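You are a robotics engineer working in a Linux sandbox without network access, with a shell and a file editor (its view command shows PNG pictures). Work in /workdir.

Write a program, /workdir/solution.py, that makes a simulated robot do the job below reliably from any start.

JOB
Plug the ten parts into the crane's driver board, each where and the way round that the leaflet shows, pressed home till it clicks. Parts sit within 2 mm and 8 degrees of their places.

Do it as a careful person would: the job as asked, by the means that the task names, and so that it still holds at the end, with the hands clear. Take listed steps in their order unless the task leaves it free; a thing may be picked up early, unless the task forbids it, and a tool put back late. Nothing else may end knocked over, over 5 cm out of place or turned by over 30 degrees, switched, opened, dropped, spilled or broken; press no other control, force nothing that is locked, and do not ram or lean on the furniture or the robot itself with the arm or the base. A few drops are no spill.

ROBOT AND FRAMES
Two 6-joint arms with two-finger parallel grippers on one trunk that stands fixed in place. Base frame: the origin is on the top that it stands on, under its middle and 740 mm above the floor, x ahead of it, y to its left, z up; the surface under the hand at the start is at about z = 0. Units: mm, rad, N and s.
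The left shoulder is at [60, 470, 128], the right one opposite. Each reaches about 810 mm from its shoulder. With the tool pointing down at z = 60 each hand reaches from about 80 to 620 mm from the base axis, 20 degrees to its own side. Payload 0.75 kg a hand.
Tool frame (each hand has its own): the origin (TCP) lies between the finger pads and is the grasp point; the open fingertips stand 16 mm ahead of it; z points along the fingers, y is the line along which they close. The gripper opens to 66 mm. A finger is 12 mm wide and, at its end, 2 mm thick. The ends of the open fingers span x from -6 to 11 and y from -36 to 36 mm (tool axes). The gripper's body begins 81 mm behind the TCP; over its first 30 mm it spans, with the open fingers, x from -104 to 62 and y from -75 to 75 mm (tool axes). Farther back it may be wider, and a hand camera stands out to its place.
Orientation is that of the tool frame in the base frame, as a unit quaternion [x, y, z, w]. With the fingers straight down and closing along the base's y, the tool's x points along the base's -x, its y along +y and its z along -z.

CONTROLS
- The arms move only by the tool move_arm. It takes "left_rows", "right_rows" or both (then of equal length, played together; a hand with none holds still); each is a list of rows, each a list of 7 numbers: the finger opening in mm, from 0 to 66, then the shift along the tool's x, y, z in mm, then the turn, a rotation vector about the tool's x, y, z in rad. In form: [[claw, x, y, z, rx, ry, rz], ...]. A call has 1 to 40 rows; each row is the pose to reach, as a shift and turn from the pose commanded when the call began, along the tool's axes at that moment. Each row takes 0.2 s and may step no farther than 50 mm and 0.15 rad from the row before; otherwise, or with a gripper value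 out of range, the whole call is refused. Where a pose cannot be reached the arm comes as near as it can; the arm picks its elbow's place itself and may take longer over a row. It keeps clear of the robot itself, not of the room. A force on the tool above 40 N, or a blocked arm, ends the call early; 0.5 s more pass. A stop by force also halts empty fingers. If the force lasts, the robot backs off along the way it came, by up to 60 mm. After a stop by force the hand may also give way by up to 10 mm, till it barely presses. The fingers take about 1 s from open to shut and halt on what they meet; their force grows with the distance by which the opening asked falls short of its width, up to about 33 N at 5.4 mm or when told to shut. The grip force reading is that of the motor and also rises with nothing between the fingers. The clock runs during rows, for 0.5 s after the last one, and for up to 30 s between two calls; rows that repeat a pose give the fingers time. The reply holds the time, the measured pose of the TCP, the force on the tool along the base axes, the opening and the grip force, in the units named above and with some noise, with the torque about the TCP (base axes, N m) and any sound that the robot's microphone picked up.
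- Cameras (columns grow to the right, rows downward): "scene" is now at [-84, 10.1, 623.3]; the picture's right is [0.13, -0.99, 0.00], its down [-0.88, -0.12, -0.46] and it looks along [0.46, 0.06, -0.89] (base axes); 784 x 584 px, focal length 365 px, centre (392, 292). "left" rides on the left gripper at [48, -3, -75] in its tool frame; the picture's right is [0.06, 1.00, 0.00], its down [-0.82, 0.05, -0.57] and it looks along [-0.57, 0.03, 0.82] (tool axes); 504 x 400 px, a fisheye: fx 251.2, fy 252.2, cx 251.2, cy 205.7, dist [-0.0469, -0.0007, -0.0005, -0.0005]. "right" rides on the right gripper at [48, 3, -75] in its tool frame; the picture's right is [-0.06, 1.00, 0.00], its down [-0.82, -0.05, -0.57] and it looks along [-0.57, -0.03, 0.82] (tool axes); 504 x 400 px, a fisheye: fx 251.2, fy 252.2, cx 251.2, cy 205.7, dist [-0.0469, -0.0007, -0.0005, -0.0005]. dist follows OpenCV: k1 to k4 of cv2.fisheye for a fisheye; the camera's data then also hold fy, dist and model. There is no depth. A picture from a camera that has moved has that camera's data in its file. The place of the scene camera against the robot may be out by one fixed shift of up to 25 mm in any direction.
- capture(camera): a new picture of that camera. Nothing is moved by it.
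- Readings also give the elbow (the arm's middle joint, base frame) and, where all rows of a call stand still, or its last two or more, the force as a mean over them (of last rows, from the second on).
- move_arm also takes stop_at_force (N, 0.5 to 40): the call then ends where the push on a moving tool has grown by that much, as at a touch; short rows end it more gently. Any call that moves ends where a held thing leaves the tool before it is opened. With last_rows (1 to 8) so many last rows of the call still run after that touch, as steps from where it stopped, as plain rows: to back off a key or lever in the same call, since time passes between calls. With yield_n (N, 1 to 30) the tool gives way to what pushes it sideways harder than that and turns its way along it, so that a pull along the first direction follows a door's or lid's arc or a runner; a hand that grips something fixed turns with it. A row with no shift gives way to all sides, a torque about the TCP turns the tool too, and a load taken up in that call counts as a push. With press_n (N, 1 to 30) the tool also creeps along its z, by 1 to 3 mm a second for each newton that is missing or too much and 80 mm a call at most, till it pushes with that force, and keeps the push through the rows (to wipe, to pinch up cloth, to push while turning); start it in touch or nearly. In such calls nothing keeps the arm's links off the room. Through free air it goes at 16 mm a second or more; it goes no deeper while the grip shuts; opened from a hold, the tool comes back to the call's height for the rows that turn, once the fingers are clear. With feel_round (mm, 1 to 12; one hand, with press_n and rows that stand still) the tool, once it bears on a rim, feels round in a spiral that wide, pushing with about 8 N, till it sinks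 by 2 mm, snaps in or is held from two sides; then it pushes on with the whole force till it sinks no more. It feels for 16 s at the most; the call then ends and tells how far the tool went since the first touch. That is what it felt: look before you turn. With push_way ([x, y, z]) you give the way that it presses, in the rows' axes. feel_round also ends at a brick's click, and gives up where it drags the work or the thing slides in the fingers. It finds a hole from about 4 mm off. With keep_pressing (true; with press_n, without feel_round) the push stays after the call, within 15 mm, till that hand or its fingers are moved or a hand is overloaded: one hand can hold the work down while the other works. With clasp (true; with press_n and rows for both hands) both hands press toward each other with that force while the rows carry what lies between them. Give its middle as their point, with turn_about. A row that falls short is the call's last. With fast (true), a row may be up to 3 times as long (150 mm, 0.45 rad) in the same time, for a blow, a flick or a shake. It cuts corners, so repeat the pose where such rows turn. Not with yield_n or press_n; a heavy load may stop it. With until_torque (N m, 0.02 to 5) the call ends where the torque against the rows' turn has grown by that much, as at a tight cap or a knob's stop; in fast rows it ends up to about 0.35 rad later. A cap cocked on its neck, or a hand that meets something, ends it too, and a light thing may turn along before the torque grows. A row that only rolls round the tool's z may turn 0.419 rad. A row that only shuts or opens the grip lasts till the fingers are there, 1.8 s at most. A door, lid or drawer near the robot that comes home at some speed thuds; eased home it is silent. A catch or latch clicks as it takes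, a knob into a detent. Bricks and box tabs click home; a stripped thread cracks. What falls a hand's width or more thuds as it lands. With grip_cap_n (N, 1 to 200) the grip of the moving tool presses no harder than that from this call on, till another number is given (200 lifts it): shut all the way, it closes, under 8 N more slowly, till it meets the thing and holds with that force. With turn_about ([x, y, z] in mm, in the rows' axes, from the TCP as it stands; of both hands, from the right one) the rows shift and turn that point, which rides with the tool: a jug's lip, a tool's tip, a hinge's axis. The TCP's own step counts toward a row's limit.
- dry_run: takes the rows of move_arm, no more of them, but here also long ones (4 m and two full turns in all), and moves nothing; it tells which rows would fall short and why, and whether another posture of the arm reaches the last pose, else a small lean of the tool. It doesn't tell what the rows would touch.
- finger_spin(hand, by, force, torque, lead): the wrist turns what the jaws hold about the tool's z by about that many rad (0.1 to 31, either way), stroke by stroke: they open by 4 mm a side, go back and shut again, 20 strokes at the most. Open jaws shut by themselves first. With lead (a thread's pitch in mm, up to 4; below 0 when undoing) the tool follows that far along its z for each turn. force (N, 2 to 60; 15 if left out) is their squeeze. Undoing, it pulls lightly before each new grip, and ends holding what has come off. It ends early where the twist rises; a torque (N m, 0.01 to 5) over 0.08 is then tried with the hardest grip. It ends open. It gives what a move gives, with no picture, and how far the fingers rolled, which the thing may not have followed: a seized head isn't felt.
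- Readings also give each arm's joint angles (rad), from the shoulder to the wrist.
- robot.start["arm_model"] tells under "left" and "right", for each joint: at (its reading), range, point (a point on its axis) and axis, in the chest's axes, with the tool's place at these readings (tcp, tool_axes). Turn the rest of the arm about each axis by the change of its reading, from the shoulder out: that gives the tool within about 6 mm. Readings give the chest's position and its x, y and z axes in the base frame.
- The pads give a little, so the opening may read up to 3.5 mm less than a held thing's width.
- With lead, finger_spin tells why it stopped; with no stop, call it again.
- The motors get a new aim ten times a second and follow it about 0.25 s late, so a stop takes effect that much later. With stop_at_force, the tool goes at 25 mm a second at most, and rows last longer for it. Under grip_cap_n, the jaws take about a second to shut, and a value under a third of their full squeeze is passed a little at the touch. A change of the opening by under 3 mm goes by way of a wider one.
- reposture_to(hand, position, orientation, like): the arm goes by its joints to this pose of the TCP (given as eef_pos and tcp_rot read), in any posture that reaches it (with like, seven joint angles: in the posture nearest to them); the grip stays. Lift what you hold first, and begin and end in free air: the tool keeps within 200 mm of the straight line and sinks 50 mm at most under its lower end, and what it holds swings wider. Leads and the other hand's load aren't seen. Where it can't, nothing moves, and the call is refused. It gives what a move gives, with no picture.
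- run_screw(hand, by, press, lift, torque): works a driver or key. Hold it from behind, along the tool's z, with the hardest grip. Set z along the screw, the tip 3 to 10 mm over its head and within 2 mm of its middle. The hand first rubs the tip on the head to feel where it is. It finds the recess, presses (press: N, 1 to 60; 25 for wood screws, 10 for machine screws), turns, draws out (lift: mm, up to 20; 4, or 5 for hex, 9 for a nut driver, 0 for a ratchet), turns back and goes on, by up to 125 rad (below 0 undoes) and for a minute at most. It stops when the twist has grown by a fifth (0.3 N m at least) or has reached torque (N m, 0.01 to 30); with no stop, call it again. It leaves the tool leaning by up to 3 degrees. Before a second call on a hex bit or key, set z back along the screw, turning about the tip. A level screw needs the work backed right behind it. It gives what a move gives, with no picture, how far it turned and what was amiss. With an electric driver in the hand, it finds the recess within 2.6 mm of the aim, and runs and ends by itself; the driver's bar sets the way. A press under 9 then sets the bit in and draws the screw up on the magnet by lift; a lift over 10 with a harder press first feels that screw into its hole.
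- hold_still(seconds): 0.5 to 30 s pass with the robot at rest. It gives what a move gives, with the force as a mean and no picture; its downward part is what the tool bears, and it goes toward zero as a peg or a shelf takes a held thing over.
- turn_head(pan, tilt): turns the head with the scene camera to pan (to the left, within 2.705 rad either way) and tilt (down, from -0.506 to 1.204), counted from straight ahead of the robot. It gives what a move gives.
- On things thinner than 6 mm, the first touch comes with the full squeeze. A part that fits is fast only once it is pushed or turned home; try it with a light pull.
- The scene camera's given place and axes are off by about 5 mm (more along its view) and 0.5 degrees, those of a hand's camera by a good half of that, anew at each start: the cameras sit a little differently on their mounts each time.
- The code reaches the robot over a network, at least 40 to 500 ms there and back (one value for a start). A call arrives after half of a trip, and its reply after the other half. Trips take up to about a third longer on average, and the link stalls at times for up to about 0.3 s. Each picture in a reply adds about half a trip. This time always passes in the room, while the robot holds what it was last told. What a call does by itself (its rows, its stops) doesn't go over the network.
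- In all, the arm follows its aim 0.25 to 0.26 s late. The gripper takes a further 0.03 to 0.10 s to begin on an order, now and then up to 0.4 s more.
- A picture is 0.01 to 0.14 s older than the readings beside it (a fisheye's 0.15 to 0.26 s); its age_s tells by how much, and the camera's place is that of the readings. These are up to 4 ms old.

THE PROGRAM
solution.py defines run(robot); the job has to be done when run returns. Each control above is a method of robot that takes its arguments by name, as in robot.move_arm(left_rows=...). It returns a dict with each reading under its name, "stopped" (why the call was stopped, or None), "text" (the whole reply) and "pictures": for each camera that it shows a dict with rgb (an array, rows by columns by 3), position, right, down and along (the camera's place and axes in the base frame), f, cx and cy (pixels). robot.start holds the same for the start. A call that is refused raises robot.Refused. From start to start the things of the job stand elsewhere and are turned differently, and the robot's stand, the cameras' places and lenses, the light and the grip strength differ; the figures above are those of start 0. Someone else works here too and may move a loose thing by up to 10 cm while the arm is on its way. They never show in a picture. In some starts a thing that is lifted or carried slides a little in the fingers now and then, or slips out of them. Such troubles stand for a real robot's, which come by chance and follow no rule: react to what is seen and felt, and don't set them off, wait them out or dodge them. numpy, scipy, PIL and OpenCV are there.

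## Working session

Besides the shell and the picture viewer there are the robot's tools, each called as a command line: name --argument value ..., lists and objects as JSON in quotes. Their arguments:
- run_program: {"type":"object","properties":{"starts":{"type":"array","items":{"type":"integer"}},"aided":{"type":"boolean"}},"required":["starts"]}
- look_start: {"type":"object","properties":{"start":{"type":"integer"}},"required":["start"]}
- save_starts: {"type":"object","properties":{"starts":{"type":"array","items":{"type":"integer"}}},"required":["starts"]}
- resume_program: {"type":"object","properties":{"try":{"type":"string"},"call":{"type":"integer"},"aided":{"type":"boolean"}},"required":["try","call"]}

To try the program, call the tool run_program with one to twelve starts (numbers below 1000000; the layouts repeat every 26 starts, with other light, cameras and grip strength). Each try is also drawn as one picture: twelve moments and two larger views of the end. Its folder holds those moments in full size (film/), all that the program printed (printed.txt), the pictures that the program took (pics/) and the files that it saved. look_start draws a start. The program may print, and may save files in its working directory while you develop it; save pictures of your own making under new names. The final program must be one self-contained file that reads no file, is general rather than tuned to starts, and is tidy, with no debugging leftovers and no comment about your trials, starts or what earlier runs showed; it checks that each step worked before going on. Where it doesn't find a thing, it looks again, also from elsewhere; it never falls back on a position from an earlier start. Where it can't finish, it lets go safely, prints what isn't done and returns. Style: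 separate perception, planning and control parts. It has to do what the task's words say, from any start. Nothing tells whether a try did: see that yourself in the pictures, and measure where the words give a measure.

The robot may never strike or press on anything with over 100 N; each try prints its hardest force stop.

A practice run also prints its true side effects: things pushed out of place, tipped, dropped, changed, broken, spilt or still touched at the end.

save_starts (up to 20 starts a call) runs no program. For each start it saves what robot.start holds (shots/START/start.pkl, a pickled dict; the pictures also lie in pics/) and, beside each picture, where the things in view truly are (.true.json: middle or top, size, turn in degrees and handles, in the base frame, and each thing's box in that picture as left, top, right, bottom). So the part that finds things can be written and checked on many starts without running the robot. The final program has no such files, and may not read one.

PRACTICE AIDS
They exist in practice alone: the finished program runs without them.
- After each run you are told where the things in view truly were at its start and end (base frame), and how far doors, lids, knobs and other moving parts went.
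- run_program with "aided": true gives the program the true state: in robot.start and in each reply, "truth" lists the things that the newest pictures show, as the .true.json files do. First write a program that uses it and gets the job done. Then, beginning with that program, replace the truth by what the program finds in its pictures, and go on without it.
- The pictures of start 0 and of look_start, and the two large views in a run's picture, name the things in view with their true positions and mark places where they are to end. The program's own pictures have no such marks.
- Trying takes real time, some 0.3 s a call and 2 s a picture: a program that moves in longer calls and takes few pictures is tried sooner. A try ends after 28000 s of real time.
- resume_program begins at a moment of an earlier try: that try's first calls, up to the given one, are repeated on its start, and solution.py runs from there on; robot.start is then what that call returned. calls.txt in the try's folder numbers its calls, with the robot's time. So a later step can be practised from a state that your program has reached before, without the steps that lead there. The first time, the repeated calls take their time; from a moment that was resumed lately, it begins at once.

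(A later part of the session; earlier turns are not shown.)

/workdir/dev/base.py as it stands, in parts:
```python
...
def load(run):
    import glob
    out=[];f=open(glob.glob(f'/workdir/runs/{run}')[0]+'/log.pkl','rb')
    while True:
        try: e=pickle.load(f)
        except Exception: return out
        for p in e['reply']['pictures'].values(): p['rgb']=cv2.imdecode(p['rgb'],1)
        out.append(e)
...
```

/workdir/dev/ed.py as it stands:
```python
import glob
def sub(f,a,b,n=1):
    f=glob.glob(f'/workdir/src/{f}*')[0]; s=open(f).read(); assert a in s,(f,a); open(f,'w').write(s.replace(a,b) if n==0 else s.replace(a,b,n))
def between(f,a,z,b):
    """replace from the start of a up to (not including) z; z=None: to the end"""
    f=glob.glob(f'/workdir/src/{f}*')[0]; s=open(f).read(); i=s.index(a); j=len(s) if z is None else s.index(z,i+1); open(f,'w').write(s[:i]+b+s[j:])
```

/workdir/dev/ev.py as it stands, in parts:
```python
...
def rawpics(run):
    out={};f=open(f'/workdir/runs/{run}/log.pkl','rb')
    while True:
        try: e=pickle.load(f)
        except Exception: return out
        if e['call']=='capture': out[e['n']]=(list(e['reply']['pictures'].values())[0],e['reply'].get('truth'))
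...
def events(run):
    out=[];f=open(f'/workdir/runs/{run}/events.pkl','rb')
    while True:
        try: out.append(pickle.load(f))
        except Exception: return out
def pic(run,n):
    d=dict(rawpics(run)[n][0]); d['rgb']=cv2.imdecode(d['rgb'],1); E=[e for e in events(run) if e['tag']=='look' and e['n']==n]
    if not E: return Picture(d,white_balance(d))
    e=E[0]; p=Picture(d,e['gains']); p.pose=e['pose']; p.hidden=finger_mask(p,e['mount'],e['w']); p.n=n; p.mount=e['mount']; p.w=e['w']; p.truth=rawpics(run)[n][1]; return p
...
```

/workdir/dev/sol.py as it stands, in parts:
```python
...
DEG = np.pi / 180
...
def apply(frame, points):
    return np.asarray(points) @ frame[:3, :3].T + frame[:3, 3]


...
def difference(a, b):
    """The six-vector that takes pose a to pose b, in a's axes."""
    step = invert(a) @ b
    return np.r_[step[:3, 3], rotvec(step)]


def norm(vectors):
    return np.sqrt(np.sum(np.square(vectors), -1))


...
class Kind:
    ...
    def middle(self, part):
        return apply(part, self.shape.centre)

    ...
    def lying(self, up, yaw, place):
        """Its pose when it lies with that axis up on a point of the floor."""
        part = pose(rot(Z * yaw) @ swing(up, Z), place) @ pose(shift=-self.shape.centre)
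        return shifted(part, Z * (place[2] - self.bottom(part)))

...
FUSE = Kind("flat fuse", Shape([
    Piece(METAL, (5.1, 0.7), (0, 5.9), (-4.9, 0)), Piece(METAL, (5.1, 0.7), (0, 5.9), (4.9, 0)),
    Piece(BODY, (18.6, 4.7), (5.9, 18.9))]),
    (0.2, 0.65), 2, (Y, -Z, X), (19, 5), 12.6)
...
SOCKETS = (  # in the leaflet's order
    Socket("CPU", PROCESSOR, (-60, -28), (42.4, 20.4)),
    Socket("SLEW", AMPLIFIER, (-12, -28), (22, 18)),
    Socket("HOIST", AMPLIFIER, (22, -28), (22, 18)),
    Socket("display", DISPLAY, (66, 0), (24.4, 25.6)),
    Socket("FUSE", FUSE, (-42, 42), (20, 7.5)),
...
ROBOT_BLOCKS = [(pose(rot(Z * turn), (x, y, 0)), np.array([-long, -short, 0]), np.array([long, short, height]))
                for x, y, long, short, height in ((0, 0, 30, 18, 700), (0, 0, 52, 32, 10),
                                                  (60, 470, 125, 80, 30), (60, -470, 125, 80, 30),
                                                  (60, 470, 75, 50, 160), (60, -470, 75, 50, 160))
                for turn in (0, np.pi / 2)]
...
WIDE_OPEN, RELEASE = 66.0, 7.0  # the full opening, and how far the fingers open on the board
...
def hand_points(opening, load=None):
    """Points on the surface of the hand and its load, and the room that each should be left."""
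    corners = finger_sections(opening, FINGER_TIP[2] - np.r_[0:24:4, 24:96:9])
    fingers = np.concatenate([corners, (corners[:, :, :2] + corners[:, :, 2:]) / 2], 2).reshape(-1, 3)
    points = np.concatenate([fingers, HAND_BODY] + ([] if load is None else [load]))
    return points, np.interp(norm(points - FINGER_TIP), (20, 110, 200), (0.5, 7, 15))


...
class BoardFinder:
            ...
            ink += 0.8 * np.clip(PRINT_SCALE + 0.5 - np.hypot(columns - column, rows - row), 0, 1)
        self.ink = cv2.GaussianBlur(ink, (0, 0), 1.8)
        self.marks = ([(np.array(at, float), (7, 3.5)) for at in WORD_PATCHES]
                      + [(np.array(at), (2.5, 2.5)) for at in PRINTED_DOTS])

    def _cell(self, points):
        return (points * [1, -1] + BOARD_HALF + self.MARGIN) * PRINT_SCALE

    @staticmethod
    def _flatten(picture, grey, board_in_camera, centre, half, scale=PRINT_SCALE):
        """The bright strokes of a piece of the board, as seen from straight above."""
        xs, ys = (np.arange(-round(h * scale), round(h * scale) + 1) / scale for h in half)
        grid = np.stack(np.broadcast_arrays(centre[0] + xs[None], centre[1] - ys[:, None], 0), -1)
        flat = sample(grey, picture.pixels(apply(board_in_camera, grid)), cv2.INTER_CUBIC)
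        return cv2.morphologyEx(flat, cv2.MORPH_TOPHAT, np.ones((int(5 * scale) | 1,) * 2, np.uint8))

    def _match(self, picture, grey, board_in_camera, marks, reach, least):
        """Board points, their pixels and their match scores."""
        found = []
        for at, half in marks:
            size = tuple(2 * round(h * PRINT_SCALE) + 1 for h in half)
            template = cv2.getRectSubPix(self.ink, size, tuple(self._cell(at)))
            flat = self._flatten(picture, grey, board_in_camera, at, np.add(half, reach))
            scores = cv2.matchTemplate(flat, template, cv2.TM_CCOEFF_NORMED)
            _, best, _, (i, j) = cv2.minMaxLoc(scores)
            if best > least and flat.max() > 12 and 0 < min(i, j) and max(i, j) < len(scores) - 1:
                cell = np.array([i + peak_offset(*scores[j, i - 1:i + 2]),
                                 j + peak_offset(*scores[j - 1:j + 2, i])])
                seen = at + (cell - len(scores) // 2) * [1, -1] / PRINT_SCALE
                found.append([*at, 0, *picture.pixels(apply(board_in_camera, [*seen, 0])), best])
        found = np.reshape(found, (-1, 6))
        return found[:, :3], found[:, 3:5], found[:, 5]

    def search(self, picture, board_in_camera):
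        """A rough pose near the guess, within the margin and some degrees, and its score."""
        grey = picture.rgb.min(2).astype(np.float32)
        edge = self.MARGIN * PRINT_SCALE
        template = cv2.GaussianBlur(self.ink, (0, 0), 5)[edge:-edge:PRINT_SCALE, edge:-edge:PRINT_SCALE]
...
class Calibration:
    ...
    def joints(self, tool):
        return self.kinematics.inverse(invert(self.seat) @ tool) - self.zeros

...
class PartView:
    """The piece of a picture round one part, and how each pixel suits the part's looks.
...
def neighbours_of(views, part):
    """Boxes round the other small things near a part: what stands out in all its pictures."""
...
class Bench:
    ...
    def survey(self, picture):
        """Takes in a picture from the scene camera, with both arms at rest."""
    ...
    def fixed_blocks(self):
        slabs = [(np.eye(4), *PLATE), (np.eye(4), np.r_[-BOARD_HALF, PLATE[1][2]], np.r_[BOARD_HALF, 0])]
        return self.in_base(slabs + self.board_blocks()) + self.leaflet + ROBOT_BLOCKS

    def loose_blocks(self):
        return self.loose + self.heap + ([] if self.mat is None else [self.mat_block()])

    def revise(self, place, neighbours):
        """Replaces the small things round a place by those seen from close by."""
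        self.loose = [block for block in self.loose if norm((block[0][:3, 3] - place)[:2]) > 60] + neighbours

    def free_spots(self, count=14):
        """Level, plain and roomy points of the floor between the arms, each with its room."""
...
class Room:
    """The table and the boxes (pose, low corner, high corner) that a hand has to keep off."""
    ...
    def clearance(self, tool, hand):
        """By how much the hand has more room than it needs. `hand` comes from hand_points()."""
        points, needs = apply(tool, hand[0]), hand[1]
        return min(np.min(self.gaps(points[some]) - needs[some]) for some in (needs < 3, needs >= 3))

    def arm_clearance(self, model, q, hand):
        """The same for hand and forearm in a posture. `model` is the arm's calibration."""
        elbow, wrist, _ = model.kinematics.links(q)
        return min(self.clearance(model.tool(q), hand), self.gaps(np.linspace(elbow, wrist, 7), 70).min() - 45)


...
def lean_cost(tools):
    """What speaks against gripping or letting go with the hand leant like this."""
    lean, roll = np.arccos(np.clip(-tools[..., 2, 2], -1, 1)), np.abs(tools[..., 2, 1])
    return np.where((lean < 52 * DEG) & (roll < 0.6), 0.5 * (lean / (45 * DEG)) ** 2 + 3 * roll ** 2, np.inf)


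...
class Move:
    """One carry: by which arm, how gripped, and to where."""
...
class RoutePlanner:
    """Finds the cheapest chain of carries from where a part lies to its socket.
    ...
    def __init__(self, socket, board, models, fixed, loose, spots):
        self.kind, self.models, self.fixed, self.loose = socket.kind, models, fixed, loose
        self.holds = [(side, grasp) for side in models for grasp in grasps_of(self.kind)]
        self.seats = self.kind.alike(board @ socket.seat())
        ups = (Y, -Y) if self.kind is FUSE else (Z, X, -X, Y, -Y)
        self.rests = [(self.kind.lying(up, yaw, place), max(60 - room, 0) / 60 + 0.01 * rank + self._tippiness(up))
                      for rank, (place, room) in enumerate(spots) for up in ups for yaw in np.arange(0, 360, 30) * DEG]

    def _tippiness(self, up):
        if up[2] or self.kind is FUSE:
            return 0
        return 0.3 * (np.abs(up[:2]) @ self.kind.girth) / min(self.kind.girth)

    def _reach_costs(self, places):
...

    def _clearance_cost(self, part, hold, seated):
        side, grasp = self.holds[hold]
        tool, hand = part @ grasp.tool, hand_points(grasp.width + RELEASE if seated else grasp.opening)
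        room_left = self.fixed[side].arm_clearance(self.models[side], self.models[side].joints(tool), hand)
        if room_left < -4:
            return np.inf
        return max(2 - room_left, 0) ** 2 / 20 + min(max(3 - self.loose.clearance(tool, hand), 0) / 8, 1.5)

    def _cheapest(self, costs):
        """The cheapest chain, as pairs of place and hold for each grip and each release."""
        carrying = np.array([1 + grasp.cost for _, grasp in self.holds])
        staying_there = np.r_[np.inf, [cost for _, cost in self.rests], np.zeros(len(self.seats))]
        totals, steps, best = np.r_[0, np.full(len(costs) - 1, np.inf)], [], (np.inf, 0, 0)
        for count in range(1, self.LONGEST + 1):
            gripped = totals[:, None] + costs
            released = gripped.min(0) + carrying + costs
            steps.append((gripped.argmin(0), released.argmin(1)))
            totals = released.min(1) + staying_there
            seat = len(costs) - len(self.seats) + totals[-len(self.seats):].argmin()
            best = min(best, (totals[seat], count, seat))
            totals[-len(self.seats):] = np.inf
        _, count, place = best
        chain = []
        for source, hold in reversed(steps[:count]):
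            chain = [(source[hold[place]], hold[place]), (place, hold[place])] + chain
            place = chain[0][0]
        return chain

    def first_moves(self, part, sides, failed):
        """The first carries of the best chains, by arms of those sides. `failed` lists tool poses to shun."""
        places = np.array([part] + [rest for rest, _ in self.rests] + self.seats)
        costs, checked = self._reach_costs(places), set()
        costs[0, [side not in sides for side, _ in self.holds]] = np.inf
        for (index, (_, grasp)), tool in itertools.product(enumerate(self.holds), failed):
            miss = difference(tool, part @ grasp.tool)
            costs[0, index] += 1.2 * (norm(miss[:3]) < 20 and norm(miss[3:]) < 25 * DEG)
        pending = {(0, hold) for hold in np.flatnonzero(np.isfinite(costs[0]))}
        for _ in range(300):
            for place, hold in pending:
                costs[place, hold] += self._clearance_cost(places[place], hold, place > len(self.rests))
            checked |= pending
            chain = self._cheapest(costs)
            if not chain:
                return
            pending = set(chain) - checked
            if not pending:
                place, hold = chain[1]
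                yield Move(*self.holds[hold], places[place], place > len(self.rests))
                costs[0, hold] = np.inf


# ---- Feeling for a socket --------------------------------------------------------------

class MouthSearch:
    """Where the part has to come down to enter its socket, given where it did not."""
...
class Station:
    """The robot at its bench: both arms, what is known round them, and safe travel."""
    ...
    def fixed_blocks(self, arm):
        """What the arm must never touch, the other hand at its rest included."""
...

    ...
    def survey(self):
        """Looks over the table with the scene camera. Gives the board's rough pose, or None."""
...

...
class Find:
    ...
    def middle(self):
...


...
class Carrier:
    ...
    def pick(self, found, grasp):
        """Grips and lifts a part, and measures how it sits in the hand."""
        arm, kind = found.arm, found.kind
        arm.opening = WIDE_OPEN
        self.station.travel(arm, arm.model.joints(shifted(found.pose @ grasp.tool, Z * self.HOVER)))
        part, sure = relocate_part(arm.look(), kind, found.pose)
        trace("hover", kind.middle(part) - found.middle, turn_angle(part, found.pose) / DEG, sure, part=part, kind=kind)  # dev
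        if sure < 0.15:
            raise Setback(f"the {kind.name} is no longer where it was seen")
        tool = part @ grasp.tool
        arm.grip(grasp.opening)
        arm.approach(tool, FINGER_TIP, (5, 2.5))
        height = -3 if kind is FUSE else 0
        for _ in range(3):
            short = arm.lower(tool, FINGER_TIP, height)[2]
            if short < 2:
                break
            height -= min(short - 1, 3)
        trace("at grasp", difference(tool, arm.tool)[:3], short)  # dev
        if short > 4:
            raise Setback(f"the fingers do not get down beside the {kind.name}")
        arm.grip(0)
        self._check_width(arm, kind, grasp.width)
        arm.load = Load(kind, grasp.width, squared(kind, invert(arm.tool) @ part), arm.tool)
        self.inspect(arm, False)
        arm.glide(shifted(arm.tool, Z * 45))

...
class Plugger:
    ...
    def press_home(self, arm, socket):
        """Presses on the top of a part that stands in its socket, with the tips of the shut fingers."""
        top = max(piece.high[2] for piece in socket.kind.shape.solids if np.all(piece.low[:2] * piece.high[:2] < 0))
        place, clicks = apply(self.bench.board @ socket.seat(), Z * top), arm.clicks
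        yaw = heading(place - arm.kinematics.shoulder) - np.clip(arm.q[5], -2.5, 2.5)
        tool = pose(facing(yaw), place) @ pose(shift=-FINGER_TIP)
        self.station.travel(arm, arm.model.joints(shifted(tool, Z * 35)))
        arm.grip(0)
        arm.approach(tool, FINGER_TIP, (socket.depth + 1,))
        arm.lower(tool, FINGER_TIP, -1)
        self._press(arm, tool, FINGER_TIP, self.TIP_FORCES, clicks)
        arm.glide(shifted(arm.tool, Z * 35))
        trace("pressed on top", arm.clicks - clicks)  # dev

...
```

run_program --starts '[3,4,15,11,13,16,17,18,19,20]'

```text
start 3: the program ran to its end; ended at 801 s after 567 calls; force stops 0; side effects: none; picture: runs/016_start3/film.png
truly, at the start (base frame, mm): processor module middle [184.0, -63.0, 9.0], turned 47.0 degrees; amplifier module middle [250.0, -281.0, 11.0], turned -92.0 degrees; amplifier module middle [478.0, -50.0, 12.0], turned -92.0 degrees; display module middle [194.0, -138.0, 8.0], turned -33.0 degrees; plug-in relay middle [327.0, -93.0, 20.0], turned 160.0 degrees; plug-in relay middle [396.0, -1.0, 16.0], turned 176.0 degrees; flat fuse middle [254.0, -14.0, 7.0], turned -158.0 degrees; short terminal plug middle [452.0, -269.0, 7.0], turned -102.0 degrees; long terminal plug middle [387.0, -156.0, 17.0], turned 171.0 degrees; speed knob middle [479.0, -127.0, 11.0], turned -179.0 degrees; antistatic parts board middle [360.0, -135.0, 6.0], turned -90.0 degrees; socketed circuit board middle [360.0, 125.0, 17.0], turned -90.0 degrees; blue club t-shirt middle [305.0, -415.0, 31.0], its own corners (two of the hem, then the upper outer ends) [[301.0, -411.0, 31.0], [307.0, -429.0, 1.0], [326.0, -358.0, 1.0], [361.0, -509.0, 1.0]], the middle of its top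 edge [374.0, -419.0, 2.0], 19% lying open; leaflet middle [622.0, 88.0, 133.0], turned -87.0 degrees
truly, at the end (base frame, mm): processor module middle [332.0, 186.0, 29.0], turned -90.0 degrees; amplifier module middle [250.0, -281.0, 11.0], turned -92.0 degrees; amplifier module middle [332.0, 137.0, 32.0], turned -90.0 degrees; display module middle [360.0, 59.0, 28.0], turned -90.0 degrees; plug-in relay middle [396.0, 99.0, 34.0], turned -90.0 degrees; plug-in relay middle [396.0, 131.0, 34.0], turned -90.0 degrees; flat fuse middle [402.0, 167.0, 30.0], turned 90.0 degrees; short terminal plug middle [452.0, -269.0, 7.0], turned -102.0 degrees; long terminal plug middle [404.0, 57.0, 31.0], turned -90.0 degrees; speed knob middle [318.0, 57.0, 34.0], turned 70.0 degrees; blue club t-shirt middle [305.0, -415.0, 31.0], its own corners (two of the hem, then the upper outer ends) [[301.0, -411.0, 31.0], [307.0, -429.0, 1.0], [326.0, -358.0, 1.0], [361.0, -509.0, 1.0]], the middle of its top edge [374.0, -419.0, 2.0], 19% lying open; socketed circuit board middle [360.0, 125.0, 17.0], turned -90.0 degrees; antistatic parts board middle [360.0, -135.0, 6.0], turned -90.0 degrees; yellow duster middle [285.0, 658.0, 16.0], its own corners [[376.0, 755.0, 18.0], [364.0, 699.0, 16.0], [195.0, 579.0, 1.0], [239.0, 732.0, 1.0]], 33% lying open; blue bench towel middle [145.0, 690.0, 16.0], its own corners [[125.0, 685.0, 1.0], [77.0, 613.0, 2.0], [191.0, 600.0, 1.0], [194.0, 841.0, 1.0]], 39% lying open; leaflet middle [622.0, 88.0, 133.0], turned -87.0 degrees
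HOIST: no hand can get at the amplifier module
HOIST: no hand can get at the amplifier module
HOIST: no hand can get at the amplifier module
5 V: no hand can get at the short terminal plug
5 V: no hand can get at the short terminal plug
5 V: no hand can get at the short terminal plug
Not done: no amplifier module is plugged into HOIST.
Not done: no short terminal plug is plugged into 5 V.
seated 8 cpu 80

start 4: the program ran to its end; ended at 736 s after 475 calls; force stops 0; side effects: none; picture: runs/016_start4/film.png
truly, at the start (base frame, mm): processor module middle [77.0, -27.0, 9.0], turned -75.0 degrees; amplifier module middle [278.0, -170.0, 9.0], turned 129.0 degrees; amplifier module middle [383.0, -88.0, 18.0], turned 129.0 degrees; display module middle [244.0, 37.0, 14.0], turned -106.0 degrees; plug-in relay middle [264.0, -22.0, 20.0], turned -172.0 degrees; plug-in relay middle [409.0, 35.0, 20.0], turned -113.0 degrees; flat fuse middle [438.0, -52.0, 3.0], turned -117.0 degrees; short terminal plug middle [438.0, 188.0, 11.0], turned -100.0 degrees; long terminal plug middle [416.0, -160.0, 14.0], turned -64.0 degrees; speed knob middle [239.0, 87.0, 12.0], turned 83.0 degrees; blue club t-shirt middle [255.0, -315.0, 31.0], its own corners (two of the hem, then the upper outer ends) [[251.0, -311.0, 31.0], [257.0, -329.0, 1.0], [276.0, -258.0, 1.0], [311.0, -409.0, 1.0]], the middle of its top edge [324.0, -319.0, 2.0], 19% lying open; antistatic parts board middle [310.0, -35.0, 6.0], turned -90.0 degrees; socketed circuit board middle [310.0, 225.0, 17.0], turned -90.0 degrees; leaflet middle [577.0, 77.0, 133.0], turned -91.0 degrees
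truly, at the end (base frame, mm): processor module middle [77.0, -27.0, 9.0], turned -75.0 degrees; amplifier module middle [278.0, -170.0, 9.0], turned 129.0 degrees; amplifier module middle [282.0, 237.0, 32.0], turned -91.0 degrees; display module middle [310.0, 159.0, 28.0], turned -90.0 degrees; plug-in relay middle [346.0, 199.0, 34.0], turned -90.0 degrees; plug-in relay middle [346.0, 231.0, 34.0], turned -90.0 degrees; flat fuse middle [352.0, 267.0, 30.0], turned 90.0 degrees; short terminal plug middle [352.0, 301.0, 31.0], turned -90.0 degrees; long terminal plug middle [354.0, 157.0, 31.0], turned -90.0 degrees; speed knob middle [268.0, 157.0, 34.0], turned 103.0 degrees; blue club t-shirt middle [255.0, -315.0, 31.0], its own corners (two of the hem, then the upper outer ends) [[251.0, -311.0, 31.0], [257.0, -329.0, 1.0], [276.0, -258.0, 1.0], [311.0, -409.0, 1.0]], the middle of its top edge [324.0, -319.0, 2.0], 19% lying open; socketed circuit board middle [310.0, 225.0, 17.0], turned -90.0 degrees; antistatic parts board middle [310.0, -35.0, 6.0], turned -90.0 degrees; yellow duster middle [235.0, 758.0, 16.0], its own corners [[326.0, 855.0, 18.0], [314.0, 799.0, 16.0], [144.0, 679.0, 1.0], [189.0, 832.0, 1.0]], 33% lying open; leaflet middle [577.0, 77.0, 133.0], turned -91.0 degrees
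CPU: no hand can get at the processor module
CPU: no hand can get at the processor module
CPU: no hand can get at the processor module
HOIST: no hand can get at the amplifier module
HOIST: no hand can get at the amplifier module
HOIST: no hand can get at the amplifier module
Not done: no processor module is plugged into CPU.
Not done: no amplifier module is plugged into HOIST.
seated 8 cpu 91

start 15: the program ran to its end; ended at 609 s after 440 calls; force stops 0; side effects: none; picture: runs/016_start15/film.png
truly, at the start (base frame, mm): processor module middle [223.0, 53.0, 15.0], turned -21.0 degrees; amplifier module middle [181.0, -104.0, 12.0], turned -22.0 degrees; amplifier module middle [307.0, -158.0, 15.0], turned -55.0 degrees; display module middle [341.0, 49.0, 14.0], turned 69.0 degrees; plug-in relay middle [428.0, 122.0, 14.0], turned -135.0 degrees; plug-in relay middle [207.0, -12.0, 20.0], turned -110.0 degrees; flat fuse middle [89.0, -79.0, 3.0], turned -117.0 degrees; short terminal plug middle [416.0, 4.0, 17.0], turned 160.0 degrees; long terminal plug middle [434.0, -130.0, 13.0], turned 150.0 degrees; speed knob middle [225.0, -183.0, 8.0], turned 110.0 degrees; socketed circuit board middle [310.0, 225.0, 17.0], turned -90.0 degrees; antistatic parts board middle [310.0, -35.0, 6.0], turned -90.0 degrees; leaflet middle [558.0, 179.0, 133.0], turned -89.0 degrees; blue club t-shirt middle [255.0, -315.0, 31.0], its own corners (two of the hem, then the upper outer ends) [[251.0, -311.0, 31.0], [257.0, -329.0, 1.0], [276.0, -258.0, 1.0], [311.0, -409.0, 1.0]], the middle of its top edge [324.0, -319.0, 2.0], 19% lying open
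truly, at the end (base frame, mm): processor module middle [282.0, 286.0, 29.0], turned -90.0 degrees; amplifier module middle [282.0, 203.0, 32.0], turned -90.0 degrees; amplifier module middle [282.0, 237.0, 32.0], turned -90.0 degrees; display module middle [310.0, 159.0, 28.0], turned -90.0 degrees; plug-in relay middle [346.0, 231.0, 34.0], turned -90.0 degrees; plug-in relay middle [346.0, 199.0, 34.0], turned -90.0 degrees; flat fuse middle [352.0, 267.0, 30.0], turned 90.0 degrees; short terminal plug middle [352.0, 301.0, 31.0], turned 90.0 degrees; long terminal plug middle [354.0, 157.0, 31.0], turned -90.0 degrees; speed knob middle [225.0, -183.0, 8.0], turned 110.0 degrees; blue club t-shirt middle [255.0, -315.0, 31.0], its own corners (two of the hem, then the upper outer ends) [[251.0, -311.0, 31.0], [257.0, -329.0, 1.0], [276.0, -258.0, 1.0], [311.0, -409.0, 1.0]], the middle of its top edge [324.0, -319.0, 2.0], 19% lying open; socketed circuit board middle [310.0, 225.0, 17.0], turned -90.0 degrees; leaflet middle [558.0, 179.0, 133.0], turned -89.0 degrees; antistatic parts board middle [311.0, -35.0, 6.0], turned -90.0 degrees
SPEED: no hand can get at the speed knob
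SPEED: no hand can get at the speed knob
SPEED: no hand can get at the speed knob
Not done: no speed knob is plugged into SPEED.
seated 9 cpu 58

start 11: the program ran to its end; ended at 935 s after 534 calls; force stops 0; side effects: none; picture: runs/016_start11/film.png
truly, at the start (base frame, mm): processor module middle [292.0, -141.0, 15.0], turned 153.0 degrees; amplifier module middle [335.0, 36.0, 18.0], turned 27.0 degrees; amplifier module middle [382.0, -83.0, 18.0], turned -152.0 degrees; display module middle [221.0, 42.0, 8.0], turned 86.0 degrees; plug-in relay middle [328.0, -195.0, 14.0], turned -18.0 degrees; plug-in relay middle [331.0, -79.0, 20.0], turned 77.0 degrees; flat fuse middle [228.0, -64.0, 3.0], turned -2.0 degrees; short terminal plug middle [154.0, -125.0, 11.0], turned 63.0 degrees; long terminal plug middle [480.0, 11.0, 14.0], turned -160.0 degrees; speed knob middle [559.0, -99.0, 8.0], turned 83.0 degrees; socketed circuit board middle [360.0, 225.0, 17.0], turned -90.0 degrees; blue club t-shirt middle [305.0, -315.0, 31.0], its own corners (two of the hem, then the upper outer ends) [[301.0, -311.0, 31.0], [307.0, -329.0, 1.0], [326.0, -258.0, 1.0], [361.0, -409.0, 1.0]], the middle of its top edge [374.0, -319.0, 2.0], 19% lying open; antistatic parts board middle [360.0, -35.0, 6.0], turned -90.0 degrees; leaflet middle [615.0, 238.0, 133.0], turned -89.0 degrees
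truly, at the end (base frame, mm): processor module middle [332.0, 286.0, 29.0], turned -90.0 degrees; amplifier module middle [332.0, 203.0, 32.0], turned -90.0 degrees; amplifier module middle [332.0, 237.0, 32.0], turned -90.0 degrees; display module middle [360.0, 159.0, 28.0], turned -90.0 degrees; plug-in relay middle [396.0, 231.0, 34.0], turned 90.0 degrees; plug-in relay middle [396.0, 199.0, 34.0], turned -90.0 degrees; flat fuse middle [402.0, 267.0, 30.0], turned 90.0 degrees; short terminal plug middle [402.0, 301.0, 31.0], turned 90.0 degrees; long terminal plug middle [404.0, 157.0, 31.0], turned -90.0 degrees; speed knob middle [318.0, 157.0, 34.0], turned -37.0 degrees; blue club t-shirt middle [305.0, -315.0, 31.0], its own corners (two of the hem, then the upper outer ends) [[301.0, -311.0, 31.0], [307.0, -329.0, 1.0], [326.0, -258.0, 1.0], [361.0, -409.0, 1.0]], the middle of its top edge [374.0, -319.0, 2.0], 19% lying open; socketed circuit board middle [360.0, 225.0, 17.0], turned -90.0 degrees; leaflet middle [615.0, 238.0, 133.0], turned -89.0 degrees; antistatic parts board middle [361.0, -36.0, 6.0], turned -90.0 degrees; yellow duster middle [285.0, 758.0, 16.0], its own corners [[376.0, 855.0, 18.0], [364.0, 799.0, 16.0], [194.0, 679.0, 1.0], [239.0, 832.0, 1.0]], 33% lying open
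seated 10 cpu 63

start 13: the program ran to its end; ended at 746 s after 483 calls; force stops 0; side effects: none; picture: runs/016_start13/film.png
truly, at the start (base frame, mm): processor module middle [108.0, -49.0, 9.0], turned 61.0 degrees; amplifier module middle [145.0, -136.0, 12.0], turned -67.0 degrees; amplifier module middle [212.0, -133.0, 12.0], turned -14.0 degrees; display module middle [276.0, -105.0, 14.0], turned 141.0 degrees; plug-in relay middle [367.0, -196.0, 14.0], turned 5.0 degrees; plug-in relay middle [415.0, -107.0, 20.0], turned -143.0 degrees; flat fuse middle [226.0, -68.0, 3.0], turned -166.0 degrees; short terminal plug middle [308.0, -28.0, 17.0], turned -9.0 degrees; long terminal plug middle [217.0, 11.0, 11.0], turned -66.0 degrees; speed knob middle [481.0, 190.0, 8.0], turned 9.0 degrees; blue club t-shirt middle [305.0, -315.0, 31.0], its own corners (two of the hem, then the upper outer ends) [[301.0, -311.0, 31.0], [307.0, -329.0, 1.0], [326.0, -258.0, 1.0], [361.0, -409.0, 1.0]], the middle of its top edge [374.0, -319.0, 2.0], 19% lying open; socketed circuit board middle [360.0, 225.0, 17.0], turned -90.0 degrees; antistatic parts board middle [360.0, -35.0, 6.0], turned -90.0 degrees; leaflet middle [617.0, 137.0, 133.0], turned -90.0 degrees
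truly, at the end (base frame, mm): processor module middle [332.0, 286.0, 29.0], turned -90.0 degrees; amplifier module middle [332.0, 237.0, 32.0], turned -90.0 degrees; amplifier module middle [332.0, 203.0, 32.0], turned -90.0 degrees; display module middle [360.0, 159.0, 28.0], turned -90.0 degrees; plug-in relay middle [396.0, 231.0, 34.0], turned 90.0 degrees; plug-in relay middle [396.0, 199.0, 34.0], turned -90.0 degrees; flat fuse middle [402.0, 267.0, 30.0], turned 90.0 degrees; short terminal plug middle [402.0, 301.0, 31.0], turned 90.0 degrees; long terminal plug middle [404.0, 157.0, 31.0], turned 90.0 degrees; speed knob middle [318.0, 157.0, 34.0], turned 21.0 degrees; blue club t-shirt middle [305.0, -315.0, 31.0], its own corners (two of the hem, then the upper outer ends) [[301.0, -311.0, 31.0], [307.0, -329.0, 1.0], [326.0, -258.0, 1.0], [361.0, -409.0, 1.0]], the middle of its top edge [374.0, -319.0, 2.0], 19% lying open; socketed circuit board middle [360.0, 225.0, 17.0], turned -90.0 degrees; antistatic parts board middle [360.0, -36.0, 6.0], turned -90.0 degrees; yellow duster middle [285.0, 758.0, 16.0], its own corners [[376.0, 855.0, 18.0], [364.0, 799.0, 16.0], [194.0, 679.0, 1.0], [239.0, 832.0, 1.0]], 33% lying open; leaflet middle [617.0, 137.0, 133.0], turned -90.0 degrees
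seated 10 cpu 60

start 16: the program ran to its end; ended at 768 s after 502 calls; force stops 0; side effects: none; picture: runs/016_start16/film.png
truly, at the start (base frame, mm): processor module middle [475.0, -111.0, 14.0], turned 0.0 degrees; amplifier module middle [216.0, -48.0, 12.0], turned 31.0 degrees; amplifier module middle [230.0, 29.0, 12.0], turned 147.0 degrees; display module middle [241.0, -111.0, 11.0], turned 61.0 degrees; plug-in relay middle [436.0, -213.0, 14.0], turned 127.0 degrees; plug-in relay middle [629.0, -107.0, 14.0], turned -171.0 degrees; flat fuse middle [313.0, -111.0, 9.0], turned -79.0 degrees; short terminal plug middle [345.0, -108.0, 17.0], turned 115.0 degrees; long terminal plug middle [155.0, -130.0, 11.0], turned 154.0 degrees; speed knob middle [472.0, 143.0, 8.0], turned 99.0 degrees; antistatic parts board middle [360.0, -35.0, 6.0], turned -90.0 degrees; blue club t-shirt middle [305.0, -315.0, 31.0], its own corners (two of the hem, then the upper outer ends) [[301.0, -311.0, 31.0], [307.0, -329.0, 1.0], [326.0, -258.0, 1.0], [361.0, -409.0, 1.0]], the middle of its top edge [373.0, -320.0, 2.0], 19% lying open; socketed circuit board middle [360.0, 225.0, 17.0], turned -90.0 degrees; leaflet middle [606.0, 164.0, 133.0], turned -93.0 degrees
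truly, at the end (base frame, mm): processor module middle [332.0, 286.0, 29.0], turned -90.0 degrees; amplifier module middle [332.0, 237.0, 32.0], turned -90.0 degrees; amplifier module middle [332.0, 203.0, 32.0], turned -90.0 degrees; display module middle [360.0, 159.0, 28.0], turned -90.0 degrees; plug-in relay middle [396.0, 231.0, 34.0], turned -90.0 degrees; plug-in relay middle [629.0, -107.0, 14.0], turned -171.0 degrees; flat fuse middle [402.0, 267.0, 30.0], turned 91.0 degrees; short terminal plug middle [402.0, 301.0, 31.0], turned -90.0 degrees; long terminal plug middle [404.0, 157.0, 31.0], turned -90.0 degrees; speed knob middle [318.0, 157.0, 34.0], turned 110.0 degrees; blue club t-shirt middle [305.0, -315.0, 31.0], its own corners (two of the hem, then the upper outer ends) [[301.0, -311.0, 31.0], [307.0, -329.0, 1.0], [326.0, -258.0, 1.0], [361.0, -409.0, 1.0]], the middle of its top edge [373.0, -320.0, 2.0], 19% lying open; socketed circuit board middle [360.0, 225.0, 17.0], turned -90.0 degrees; antistatic parts board middle [360.0, -35.0, 6.0], turned -90.0 degrees; leaflet middle [606.0, 164.0, 133.0], turned -93.0 degrees; yellow duster middle [285.0, 758.0, 16.0], its own corners [[377.0, 855.0, 18.0], [365.0, 799.0, 16.0], [195.0, 679.0, 1.0], [239.0, 832.0, 1.0]], 33% lying open
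K2: no hand can get at the plug-in relay
K2: no hand can get at the plug-in relay
K2: no hand can get at the plug-in relay
Not done: no plug-in relay is plugged into K2.
seated 9 cpu 64

start 17: the program ran to its end; ended at 808 s after 477 calls; force stops 0; side effects: none; picture: runs/016_start17/film.png
truly, at the start (base frame, mm): processor module middle [318.0, -164.0, 12.0], turned -90.0 degrees; amplifier module middle [347.0, -30.0, 18.0], turned 168.0 degrees; amplifier module middle [271.0, 73.0, 18.0], turned -162.0 degrees; display module middle [220.0, -159.0, 8.0], turned -83.0 degrees; plug-in relay middle [291.0, -101.0, 20.0], turned 117.0 degrees; plug-in relay middle [556.0, -88.0, 14.0], turned 128.0 degrees; flat fuse middle [463.0, 66.0, 9.0], turned 34.0 degrees; short terminal plug middle [523.0, -143.0, 11.0], turned 158.0 degrees; long terminal plug middle [167.0, 25.0, 11.0], turned 31.0 degrees; speed knob middle [122.0, -90.0, 8.0], turned -42.0 degrees; antistatic parts board middle [360.0, -35.0, 6.0], turned -90.0 degrees; socketed circuit board middle [360.0, 225.0, 17.0], turned -90.0 degrees; blue club t-shirt middle [305.0, -315.0, 31.0], its own corners (two of the hem, then the upper outer ends) [[301.0, -311.0, 31.0], [307.0, -329.0, 1.0], [326.0, -258.0, 1.0], [361.0, -409.0, 1.0]], the middle of its top edge [374.0, -319.0, 2.0], 19% lying open; leaflet middle [606.0, 236.0, 133.0], turned -91.0 degrees
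truly, at the end (base frame, mm): processor module middle [332.0, 286.0, 29.0], turned -90.0 degrees; amplifier module middle [332.0, 237.0, 32.0], turned -90.0 degrees; amplifier module middle [332.0, 203.0, 32.0], turned -90.0 degrees; display module middle [360.0, 159.0, 28.0], turned -89.0 degrees; plug-in relay middle [396.0, 199.0, 34.0], turned 89.0 degrees; plug-in relay middle [396.0, 231.0, 34.0], turned -90.0 degrees; flat fuse middle [402.0, 267.0, 30.0], turned 90.0 degrees; short terminal plug middle [402.0, 301.0, 31.0], turned 90.0 degrees; long terminal plug middle [404.0, 157.0, 31.0], turned 90.0 degrees; speed knob middle [318.0, 157.0, 34.0], turned -14.0 degrees; blue club t-shirt middle [305.0, -315.0, 31.0], its own corners (two of the hem, then the upper outer ends) [[301.0, -311.0, 31.0], [307.0, -329.0, 1.0], [326.0, -258.0, 1.0], [361.0, -409.0, 1.0]], the middle of its top edge [374.0, -319.0, 2.0], 19% lying open; socketed circuit board middle [360.0, 225.0, 17.0], turned -90.0 degrees; leaflet middle [606.0, 236.0, 133.0], turned -91.0 degrees; antistatic parts board middle [361.0, -37.0, 6.0], turned -90.0 degrees; yellow duster middle [285.0, 758.0, 16.0], its own corners [[376.0, 855.0, 18.0], [364.0, 799.0, 16.0], [194.0, 679.0, 1.0], [239.0, 832.0, 1.0]], 33% lying open
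seated 10 cpu 60

start 18: the program ran to its end; ended at 745 s after 513 calls; force stops 0; side effects: none; picture: runs/016_start18/film.png
truly, at the start (base frame, mm): processor module middle [317.0, -39.0, 15.0], turned 76.0 degrees; amplifier module middle [210.0, 84.0, 12.0], turned 73.0 degrees; amplifier module middle [226.0, -152.0, 12.0], turned 160.0 degrees; display module middle [323.0, -100.0, 14.0], turned -66.0 degrees; plug-in relay middle [214.0, -9.0, 14.0], turned 97.0 degrees; plug-in relay middle [271.0, -48.0, 20.0], turned -80.0 degrees; flat fuse middle [386.0, -29.0, 9.0], turned 150.0 degrees; short terminal plug middle [220.0, 32.0, 11.0], turned -101.0 degrees; long terminal plug middle [435.0, -163.0, 14.0], turned -96.0 degrees; speed knob middle [454.0, -76.0, 14.0], turned 5.0 degrees; blue club t-shirt middle [305.0, -315.0, 31.0], its own corners (two of the hem, then the upper outer ends) [[301.0, -311.0, 31.0], [307.0, -329.0, 1.0], [326.0, -258.0, 1.0], [361.0, -409.0, 1.0]], the middle of its top edge [374.0, -319.0, 2.0], 19% lying open; antistatic parts board middle [360.0, -35.0, 6.0], turned -90.0 degrees; socketed circuit board middle [360.0, 225.0, 17.0], turned -90.0 degrees; leaflet middle [613.0, 74.0, 133.0], turned -94.0 degrees
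truly, at the end (base frame, mm): processor module middle [332.0, 286.0, 29.0], turned -90.0 degrees; amplifier module middle [210.0, 84.0, 12.0], turned 73.0 degrees; amplifier module middle [332.0, 237.0, 32.0], turned -90.0 degrees; display module middle [360.0, 159.0, 28.0], turned -90.0 degrees; plug-in relay middle [396.0, 231.0, 34.0], turned -90.0 degrees; plug-in relay middle [396.0, 199.0, 34.0], turned -90.0 degrees; flat fuse middle [402.0, 267.0, 30.0], turned 90.0 degrees; short terminal plug middle [402.0, 301.0, 31.0], turned -90.0 degrees; long terminal plug middle [404.0, 157.0, 31.0], turned -90.0 degrees; speed knob middle [318.0, 157.0, 34.0], turned -86.0 degrees; blue club t-shirt middle [305.0, -315.0, 31.0], its own corners (two of the hem, then the upper outer ends) [[301.0, -311.0, 31.0], [307.0, -329.0, 1.0], [326.0, -258.0, 1.0], [361.0, -409.0, 1.0]], the middle of its top edge [374.0, -319.0, 2.0], 19% lying open; socketed circuit board middle [360.0, 225.0, 17.0], turned -90.0 degrees; antistatic parts board middle [360.0, -35.0, 6.0], turned -90.0 degrees; yellow duster middle [285.0, 758.0, 16.0], its own corners [[376.0, 855.0, 18.0], [364.0, 799.0, 16.0], [194.0, 679.0, 1.0], [239.0, 832.0, 1.0]], 33% lying open; leaflet middle [613.0, 74.0, 133.0], turned -94.0 degrees
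HOIST: no hand can get at the amplifier module
HOIST: no hand can get at the amplifier module
HOIST: no hand can get at the amplifier module
Not done: no amplifier module is plugged into HOIST.
seated 9 cpu 77

start 19: the program ran to its end; ended at 818 s after 607 calls; force stops 0; side effects: none; picture: runs/016_start19/film.png
truly, at the start (base frame, mm): processor module middle [238.0, -45.0, 13.0], turned -9.0 degrees; amplifier module middle [480.0, -125.0, 14.0], turned -108.0 degrees; amplifier module middle [377.0, -152.0, 18.0], turned -94.0 degrees; display module middle [265.0, -226.0, 14.0], turned -83.0 degrees; plug-in relay middle [317.0, -245.0, 20.0], turned -123.0 degrees; plug-in relay middle [503.0, -309.0, 14.0], turned 79.0 degrees; flat fuse middle [291.0, -110.0, 9.0], turned 68.0 degrees; short terminal plug middle [180.0, -222.0, 11.0], turned 116.0 degrees; long terminal plug middle [475.0, -182.0, 15.0], turned 174.0 degrees; speed knob middle [405.0, -279.0, 8.0], turned -137.0 degrees; socketed circuit board middle [360.0, 125.0, 17.0], turned -90.0 degrees; leaflet middle [610.0, 20.0, 133.0], turned -92.0 degrees; antistatic parts board middle [360.0, -135.0, 6.0], turned -90.0 degrees; blue club t-shirt middle [305.0, -415.0, 31.0], its own corners (two of the hem, then the upper outer ends) [[301.0, -411.0, 31.0], [307.0, -429.0, 1.0], [326.0, -358.0, 1.0], [361.0, -509.0, 1.0]], the middle of its top edge [374.0, -419.0, 2.0], 19% lying open
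truly, at the end (base frame, mm): processor module middle [332.0, 186.0, 29.0], turned -90.0 degrees; amplifier module middle [332.0, 137.0, 32.0], turned -90.0 degrees; amplifier module middle [332.0, 103.0, 32.0], turned -90.0 degrees; display module middle [360.0, 59.0, 28.0], turned -90.0 degrees; plug-in relay middle [396.0, 99.0, 34.0], turned 90.0 degrees; plug-in relay middle [396.0, 131.0, 34.0], turned -90.0 degrees; flat fuse middle [402.0, 167.0, 30.0], turned 90.0 degrees; short terminal plug middle [402.0, 201.0, 31.0], turned -90.0 degrees; long terminal plug middle [404.0, 57.0, 31.0], turned 90.0 degrees; speed knob middle [318.0, 57.0, 34.0], turned -15.0 degrees; blue club t-shirt middle [305.0, -415.0, 31.0], its own corners (two of the hem, then the upper outer ends) [[301.0, -411.0, 31.0], [307.0, -429.0, 1.0], [326.0, -358.0, 1.0], [361.0, -509.0, 1.0]], the middle of its top edge [374.0, -419.0, 2.0], 19% lying open; socketed circuit board middle [360.0, 125.0, 17.0], turned -90.0 degrees; antistatic parts board middle [360.0, -135.0, 6.0], turned -90.0 degrees; yellow duster middle [285.0, 658.0, 16.0], its own corners [[376.0, 755.0, 18.0], [364.0, 699.0, 16.0], [195.0, 579.0, 1.0], [239.0, 732.0, 1.0]], 33% lying open; blue bench towel middle [145.0, 690.0, 16.0], its own corners [[125.0, 685.0, 1.0], [77.0, 613.0, 2.0], [191.0, 600.0, 1.0], [194.0, 841.0, 1.0]], 39% lying open
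seated 10 cpu 63

start 20: the program ran to its end; ended at 779 s after 510 calls; force stops 0; side effects: none; picture: runs/016_start20/film.png
truly, at the start (base frame, mm): processor module middle [185.0, 34.0, 9.0], turned -164.0 degrees; amplifier module middle [288.0, 74.0, 18.0], turned -153.0 degrees; amplifier module middle [414.0, 77.0, 18.0], turned 118.0 degrees; display module middle [191.0, -42.0, 8.0], turned -9.0 degrees; plug-in relay middle [413.0, -22.0, 20.0], turned 80.0 degrees; plug-in relay middle [258.0, -129.0, 20.0], turned -13.0 degrees; flat fuse middle [472.0, -77.0, 8.0], turned 87.0 degrees; short terminal plug middle [498.0, -88.0, 11.0], turned 95.0 degrees; long terminal plug middle [488.0, -168.0, 7.0], turned -119.0 degrees; speed knob middle [312.0, -87.0, 14.0], turned -92.0 degrees; socketed circuit board middle [360.0, 225.0, 17.0], turned -90.0 degrees; antistatic parts board middle [360.0, -35.0, 6.0], turned -90.0 degrees; blue club t-shirt middle [305.0, -315.0, 31.0], its own corners (two of the hem, then the upper outer ends) [[301.0, -311.0, 31.0], [307.0, -329.0, 1.0], [326.0, -258.0, 1.0], [361.0, -409.0, 1.0]], the middle of its top edge [373.0, -320.0, 2.0], 19% lying open; leaflet middle [615.0, 189.0, 133.0], turned -86.0 degrees
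truly, at the end (base frame, mm): processor module middle [332.0, 286.0, 29.0], turned -90.0 degrees; amplifier module middle [332.0, 203.0, 32.0], turned -90.0 degrees; amplifier module middle [332.0, 237.0, 32.0], turned -90.0 degrees; display module middle [360.0, 159.0, 28.0], turned -90.0 degrees; plug-in relay middle [396.0, 199.0, 34.0], turned 91.0 degrees; plug-in relay middle [396.0, 231.0, 34.0], turned 90.0 degrees; flat fuse middle [402.0, 267.0, 30.0], turned 90.0 degrees; short terminal plug middle [402.0, 301.0, 31.0], turned 90.0 degrees; long terminal plug middle [404.0, 157.0, 31.0], turned -90.0 degrees; speed knob middle [318.0, 157.0, 34.0], turned -63.0 degrees; blue club t-shirt middle [305.0, -315.0, 31.0], its own corners (two of the hem, then the upper outer ends) [[301.0, -311.0, 31.0], [307.0, -329.0, 1.0], [326.0, -258.0, 1.0], [361.0, -409.0, 1.0]], the middle of its top edge [373.0, -320.0, 2.0], 19% lying open; socketed circuit board middle [360.0, 225.0, 17.0], turned -90.0 degrees; leaflet middle [615.0, 189.0, 133.0], turned -86.0 degrees; antistatic parts board middle [361.0, -33.0, 6.0], turned -90.0 degrees; yellow duster middle [285.0, 758.0, 16.0], its own corners [[377.0, 855.0, 18.0], [365.0, 799.0, 16.0], [195.0, 679.0, 1.0], [239.0, 832.0, 1.0]], 33% lying open
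FUSE: the flat fuse does not sit in the fingers as it should
seated 10 cpu 60
```

```bash
cd /workdir && cat > dev/plant.py <<'E'
"""replay planning: ./py dev/plant.py 'glob' [all]"""
from ev import *
import sol
class R: pass
def station(run,n):
    r=R(); r.start=pickle.load(open(f'/workdir/runs/{run}/start.pkl','rb')); S=Station(r)
    F=sorted(glob.glob(f'/workdir/runs/{run}/state_*.pkl'),key=lambda f:int(f.split('_')[-1][:-4])); st=pickle.load(open([f for f in F if int(f.split('_')[-1][:-4])<=n][-1],'rb'))
    for s,a in S.arms.items(): vars(a).update(st['arms'][s])
    vars(S.bench).update(st['bench']); S.bench.seated=[s for s in SOCKETS if s.label in st['seated']]
    m=max(k for k,(d,_) in rawpics(run).items() if k<=n and d.get('model')!='fisheye'); p=pic(run,m); S.bench.survey(p); return S
if __name__=='__main__':
  cnt=[0]; ch=RoutePlanner._cheapest
  def c2(s,c): cnt[0]+=1; s.last=ch(s,c); return s.last
  RoutePlanner._cheapest=c2; T=[]
  for r in sorted(glob.glob('/workdir/runs/'+sys.argv[1])):
    run=r.split('/')[-1]; done=set()
    for e in events(run):
        if e['tag']=='=====': sock=[s for s in SOCKETS if s.label==e['a'][0]][0]
        if e['tag']=='examine': ex=e
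        if (e['tag']=='PRINT' and 'no hand' in e['a'][0] or e['tag']=='plan' and len(sys.argv)>2) and sock.label not in done:
            done.add(sock.label); S=station(run,ex['n']); b=S.bench; k=sock.kind; P=[pic(run,n) for n in ex['views']]
            b.revise(k.middle(ex['part']),neighbours_of([PartView(p,p.pose,k,k.middle(ex['part'])) for p in P],ex['part']))
            t0=time.time(); cnt[0]=0
            pl=RoutePlanner(sock,b.board,{s:a.model for s,a in S.arms.items()},{s:Room(S.fixed_blocks(a)) for s,a in S.arms.items()},Room(b.loose_blocks()+ROBOT_BLOCKS),b.free_spots())
            m=next(pl.first_moves(ex['part'],list(S.arms),[]),None); T.append(time.time()-t0)
            if len(sys.argv)<3 or m is None or cnt[0]>15: print(run,sock.label,cnt[0],'%.1fs'%T[-1],m and (m.side,k.middle(m.goal).round(),m.goal[2,:3].round()),pl.last[0] if len(pl.last)==2 else len(pl.last))
  print(len(T),np.mean(T))
E
./py dev/plant.py '016_*'; cat > /tmp/e.py <<'E'
from ed import *
between('31','''        ups = (Y, -Y) if''','    def _tippiness','''        self.ups = (Y, -Y) if self.kind is FUSE else (Z, X, -X, Y, -Y)
        self.rests = [(self.kind.lying(up, yaw, place), max(60 - room, 0) / 60 + 0.01 * rank + self._tippiness(up))
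                      for rank, (place, room) in enumerate(spots)
                      for yaw in np.arange(0, 360, 30) * DEG for up in self.ups]

''')
between('31','    def _clearance_cost','    def _cheapest','''    @staticmethod
    def _tightness(off_fixed, off_loose):
        if off_fixed < -4:
            return np.inf
        return max(2 - off_fixed, 0) ** 2 / 20 + min(max(3 - off_loose, 0) / 8, 1.5)

    def _floor_cost(self, up, grasp):
        """The least that the clearance costs for a part lying that way up, wherever it lies."""
        tool = self.kind.lying(up, 0, 0 * Z) @ grasp.tool
        if np.isinf(lean_cost(tool)):
            return np.inf
        points, needs = hand_points(grasp.opening)
        room_left = np.min(apply(tool, points)[:, 2] - needs)
        return self._tightness(room_left, room_left)

    def _clearance_cost(self, part, hold, seated):
        side, grasp = self.holds[hold]
        tool, hand = part @ grasp.tool, hand_points(grasp.width + RELEASE if seated else grasp.opening)
        room_left = self.fixed[side].arm_clearance(self.models[side], self.models[side].joints(tool), hand)
        return self._tightness(room_left, self.loose.clearance(tool, hand))

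''')
sub('31','"""The cheapest chain, as pairs','"""The cost of the cheapest chain, and the chain as pairs')
sub('31','        _, count, place = best','        cost, count, place = best')
sub('31','        return chain\n','        return cost, chain\n')
between('31','''        costs, checked = self._reach''','''

# ---- Feeling''','''        costs, checked = self._reach_costs(places), set()
        costs[0, [side not in sides for side, _ in self.holds]] = np.inf
        for (index, (_, grasp)), tool in itertools.product(enumerate(self.holds), failed):
            miss = difference(tool, part @ grasp.tool)
            costs[0, index] += 1.2 * (norm(miss[:3]) < 20 and norm(miss[3:]) < 25 * DEG)
        tightness = np.zeros(costs.shape)
        for first, up in enumerate(self.ups, 1):
            tightness[first:-len(self.seats):len(self.ups)] = [self._floor_cost(up, grasp) for _, grasp in self.holds]
        for slack in np.linspace(0, 4, 300):
            cost, chain = self._cheapest(costs + tightness)
            if np.isinf(cost):
                return
            hoped = sum(tightness[step] for step in chain)
            first_grips = [(0, hold) for hold in np.flatnonzero(np.isfinite(costs[0]))]
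            for place, hold in set(chain + first_grips) - checked:
                tightness[place, hold] = self._clearance_cost(places[place], hold, place > len(self.rests))
                checked.add((place, hold))
            if sum(tightness[step] for step in chain) <= hoped + slack:
                place, hold = chain[1]
                yield Move(*self.holds[hold], places[place], place > len(self.rests))
                costs[0, hold] = np.inf
''')
E
./py /tmp/e.py; ./py dev/plant.py '016_*' all
```

```text
016_start15 SPEED 300 2.0s None 6
016_start16 K2 1 0.2s None 0
016_start18 HOIST 300 1.6s None 6
016_start3 HOIST 300 1.7s None 6
016_start3 5 V 300 1.7s None 6
016_start4 CPU 2 0.2s ('left', array([274., 287.,  29.]), array([0., 0., 1.])) (np.int64(0), np.int64(34))
016_start4 HOIST 300 1.7s None 6
7 1.3057937622070312
016_start15 SPEED 2 0.3s None inf
016_start16 K2 2 0.2s None inf
016_start18 HOIST 2 0.3s None inf
016_start3 HOIST 2 0.3s None inf
100 0.27870327949523926
```

```bash
cd /workdir && grep -n "FUSE" runs/016_start20/trace.txt; grep -h '!!' runs/016_*/trace.txt | cut -c1-200 | head; cat > dev/stats.py <<'E'
"""per run and socket: calls / carries / pecks / flags"""
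from ev import *
for r in sorted(glob.glob('/workdir/runs/'+sys.argv[1])):
    run=r.split('/')[-1]; out=[]
    for e in events(run):
        t=e['tag']
        if t=='=====': d=dict(l=e['a'][0].replace(' ','')[:4],n=e['n'],c=0,p=0,f=''); out.append(d)
        if t=='at grasp': d['c']+=1
        if t=='peck': d['p']+=1
        if t=='pressed on top': d['f']+='T' if e['a'][0]>0 else 't'
        if t=='PRINT' and out: d['f']+='!'
        if t=='held' and e.get('carried') and e['a'][1] is not None and norm(e['a'][1])>1.2: d['f']+='s'
        if t=='examine' and e['a'][-2]<.18: d['f']+='?'
    print(run[4:].ljust(9),' '.join(f"{d['l']}@{d['n']}:{d['c']}/{d['p']}{d['f']}" if d['p']>3 or d['c']>2 or set(d['f'])&set('!t?') else f"{d['c']}/{d['p']}{d['f']}" for d in out))
E
./py dev/stats.py '016_*'
```

```text
125:167 261s ===== FUSE cpu 26
137:184 290s PRINT FUSE: the flat fuse does not sit in the fingers as it should
start11   2/2 2/1 HOIS@142:1/5 1/3 2/1 1/1 2/3 2/2 1/3 2/3
start13   CPU@36:1/2? 1/1T HOIS@136:1/1? 1/1 2/1 1/1 SERV@293:1/4 2/1 2/1 1/2
start15   1/1 2/1 1/2 1/1 2/3 1/1 2/1 1/3T 1/2 SPEE@415:0/0!!!!
start16   2/1 1/1 HOIS@124:1/1? 1/1 2/1 2/1 SERV@312:1/2? 2/2 K2@446:0/0!!! SPEE@470:1/1!
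start17   2/1 1/1 1/1 2/1 2/1 2/1 1/1 2/1 1/1 1/1s
start18   1/1 2/1s HOIS@118:0/0!!! 1/1 FUSE@211:1/4 1/2 2/2 K1@335:3/2 1/1 SPEE@459:2/2!
start19   1/1 2/1 2/2 2/2 2/2 2/2 2/1 2/3 2/2 2/2
start20   1/2 1/1 1/1 1/1 FUSE@167:3/1! 2/1 SERV@301:3/2 2/1 1/2 1/2
start3    1/1T 2/1 HOIS@137:0/0!!! 2/2 2/2 5V@292:0/0!!! 2/1 2/2 2/2 SPEE@505:2/2!!
start4    CPU@37:0/0!!! 2/1 HOIS@172:0/0!!! disp@196:1/1? 1/1 1/3 SERV@303:3/1 1/2 1/1s SPEE@443:1/1!!
```

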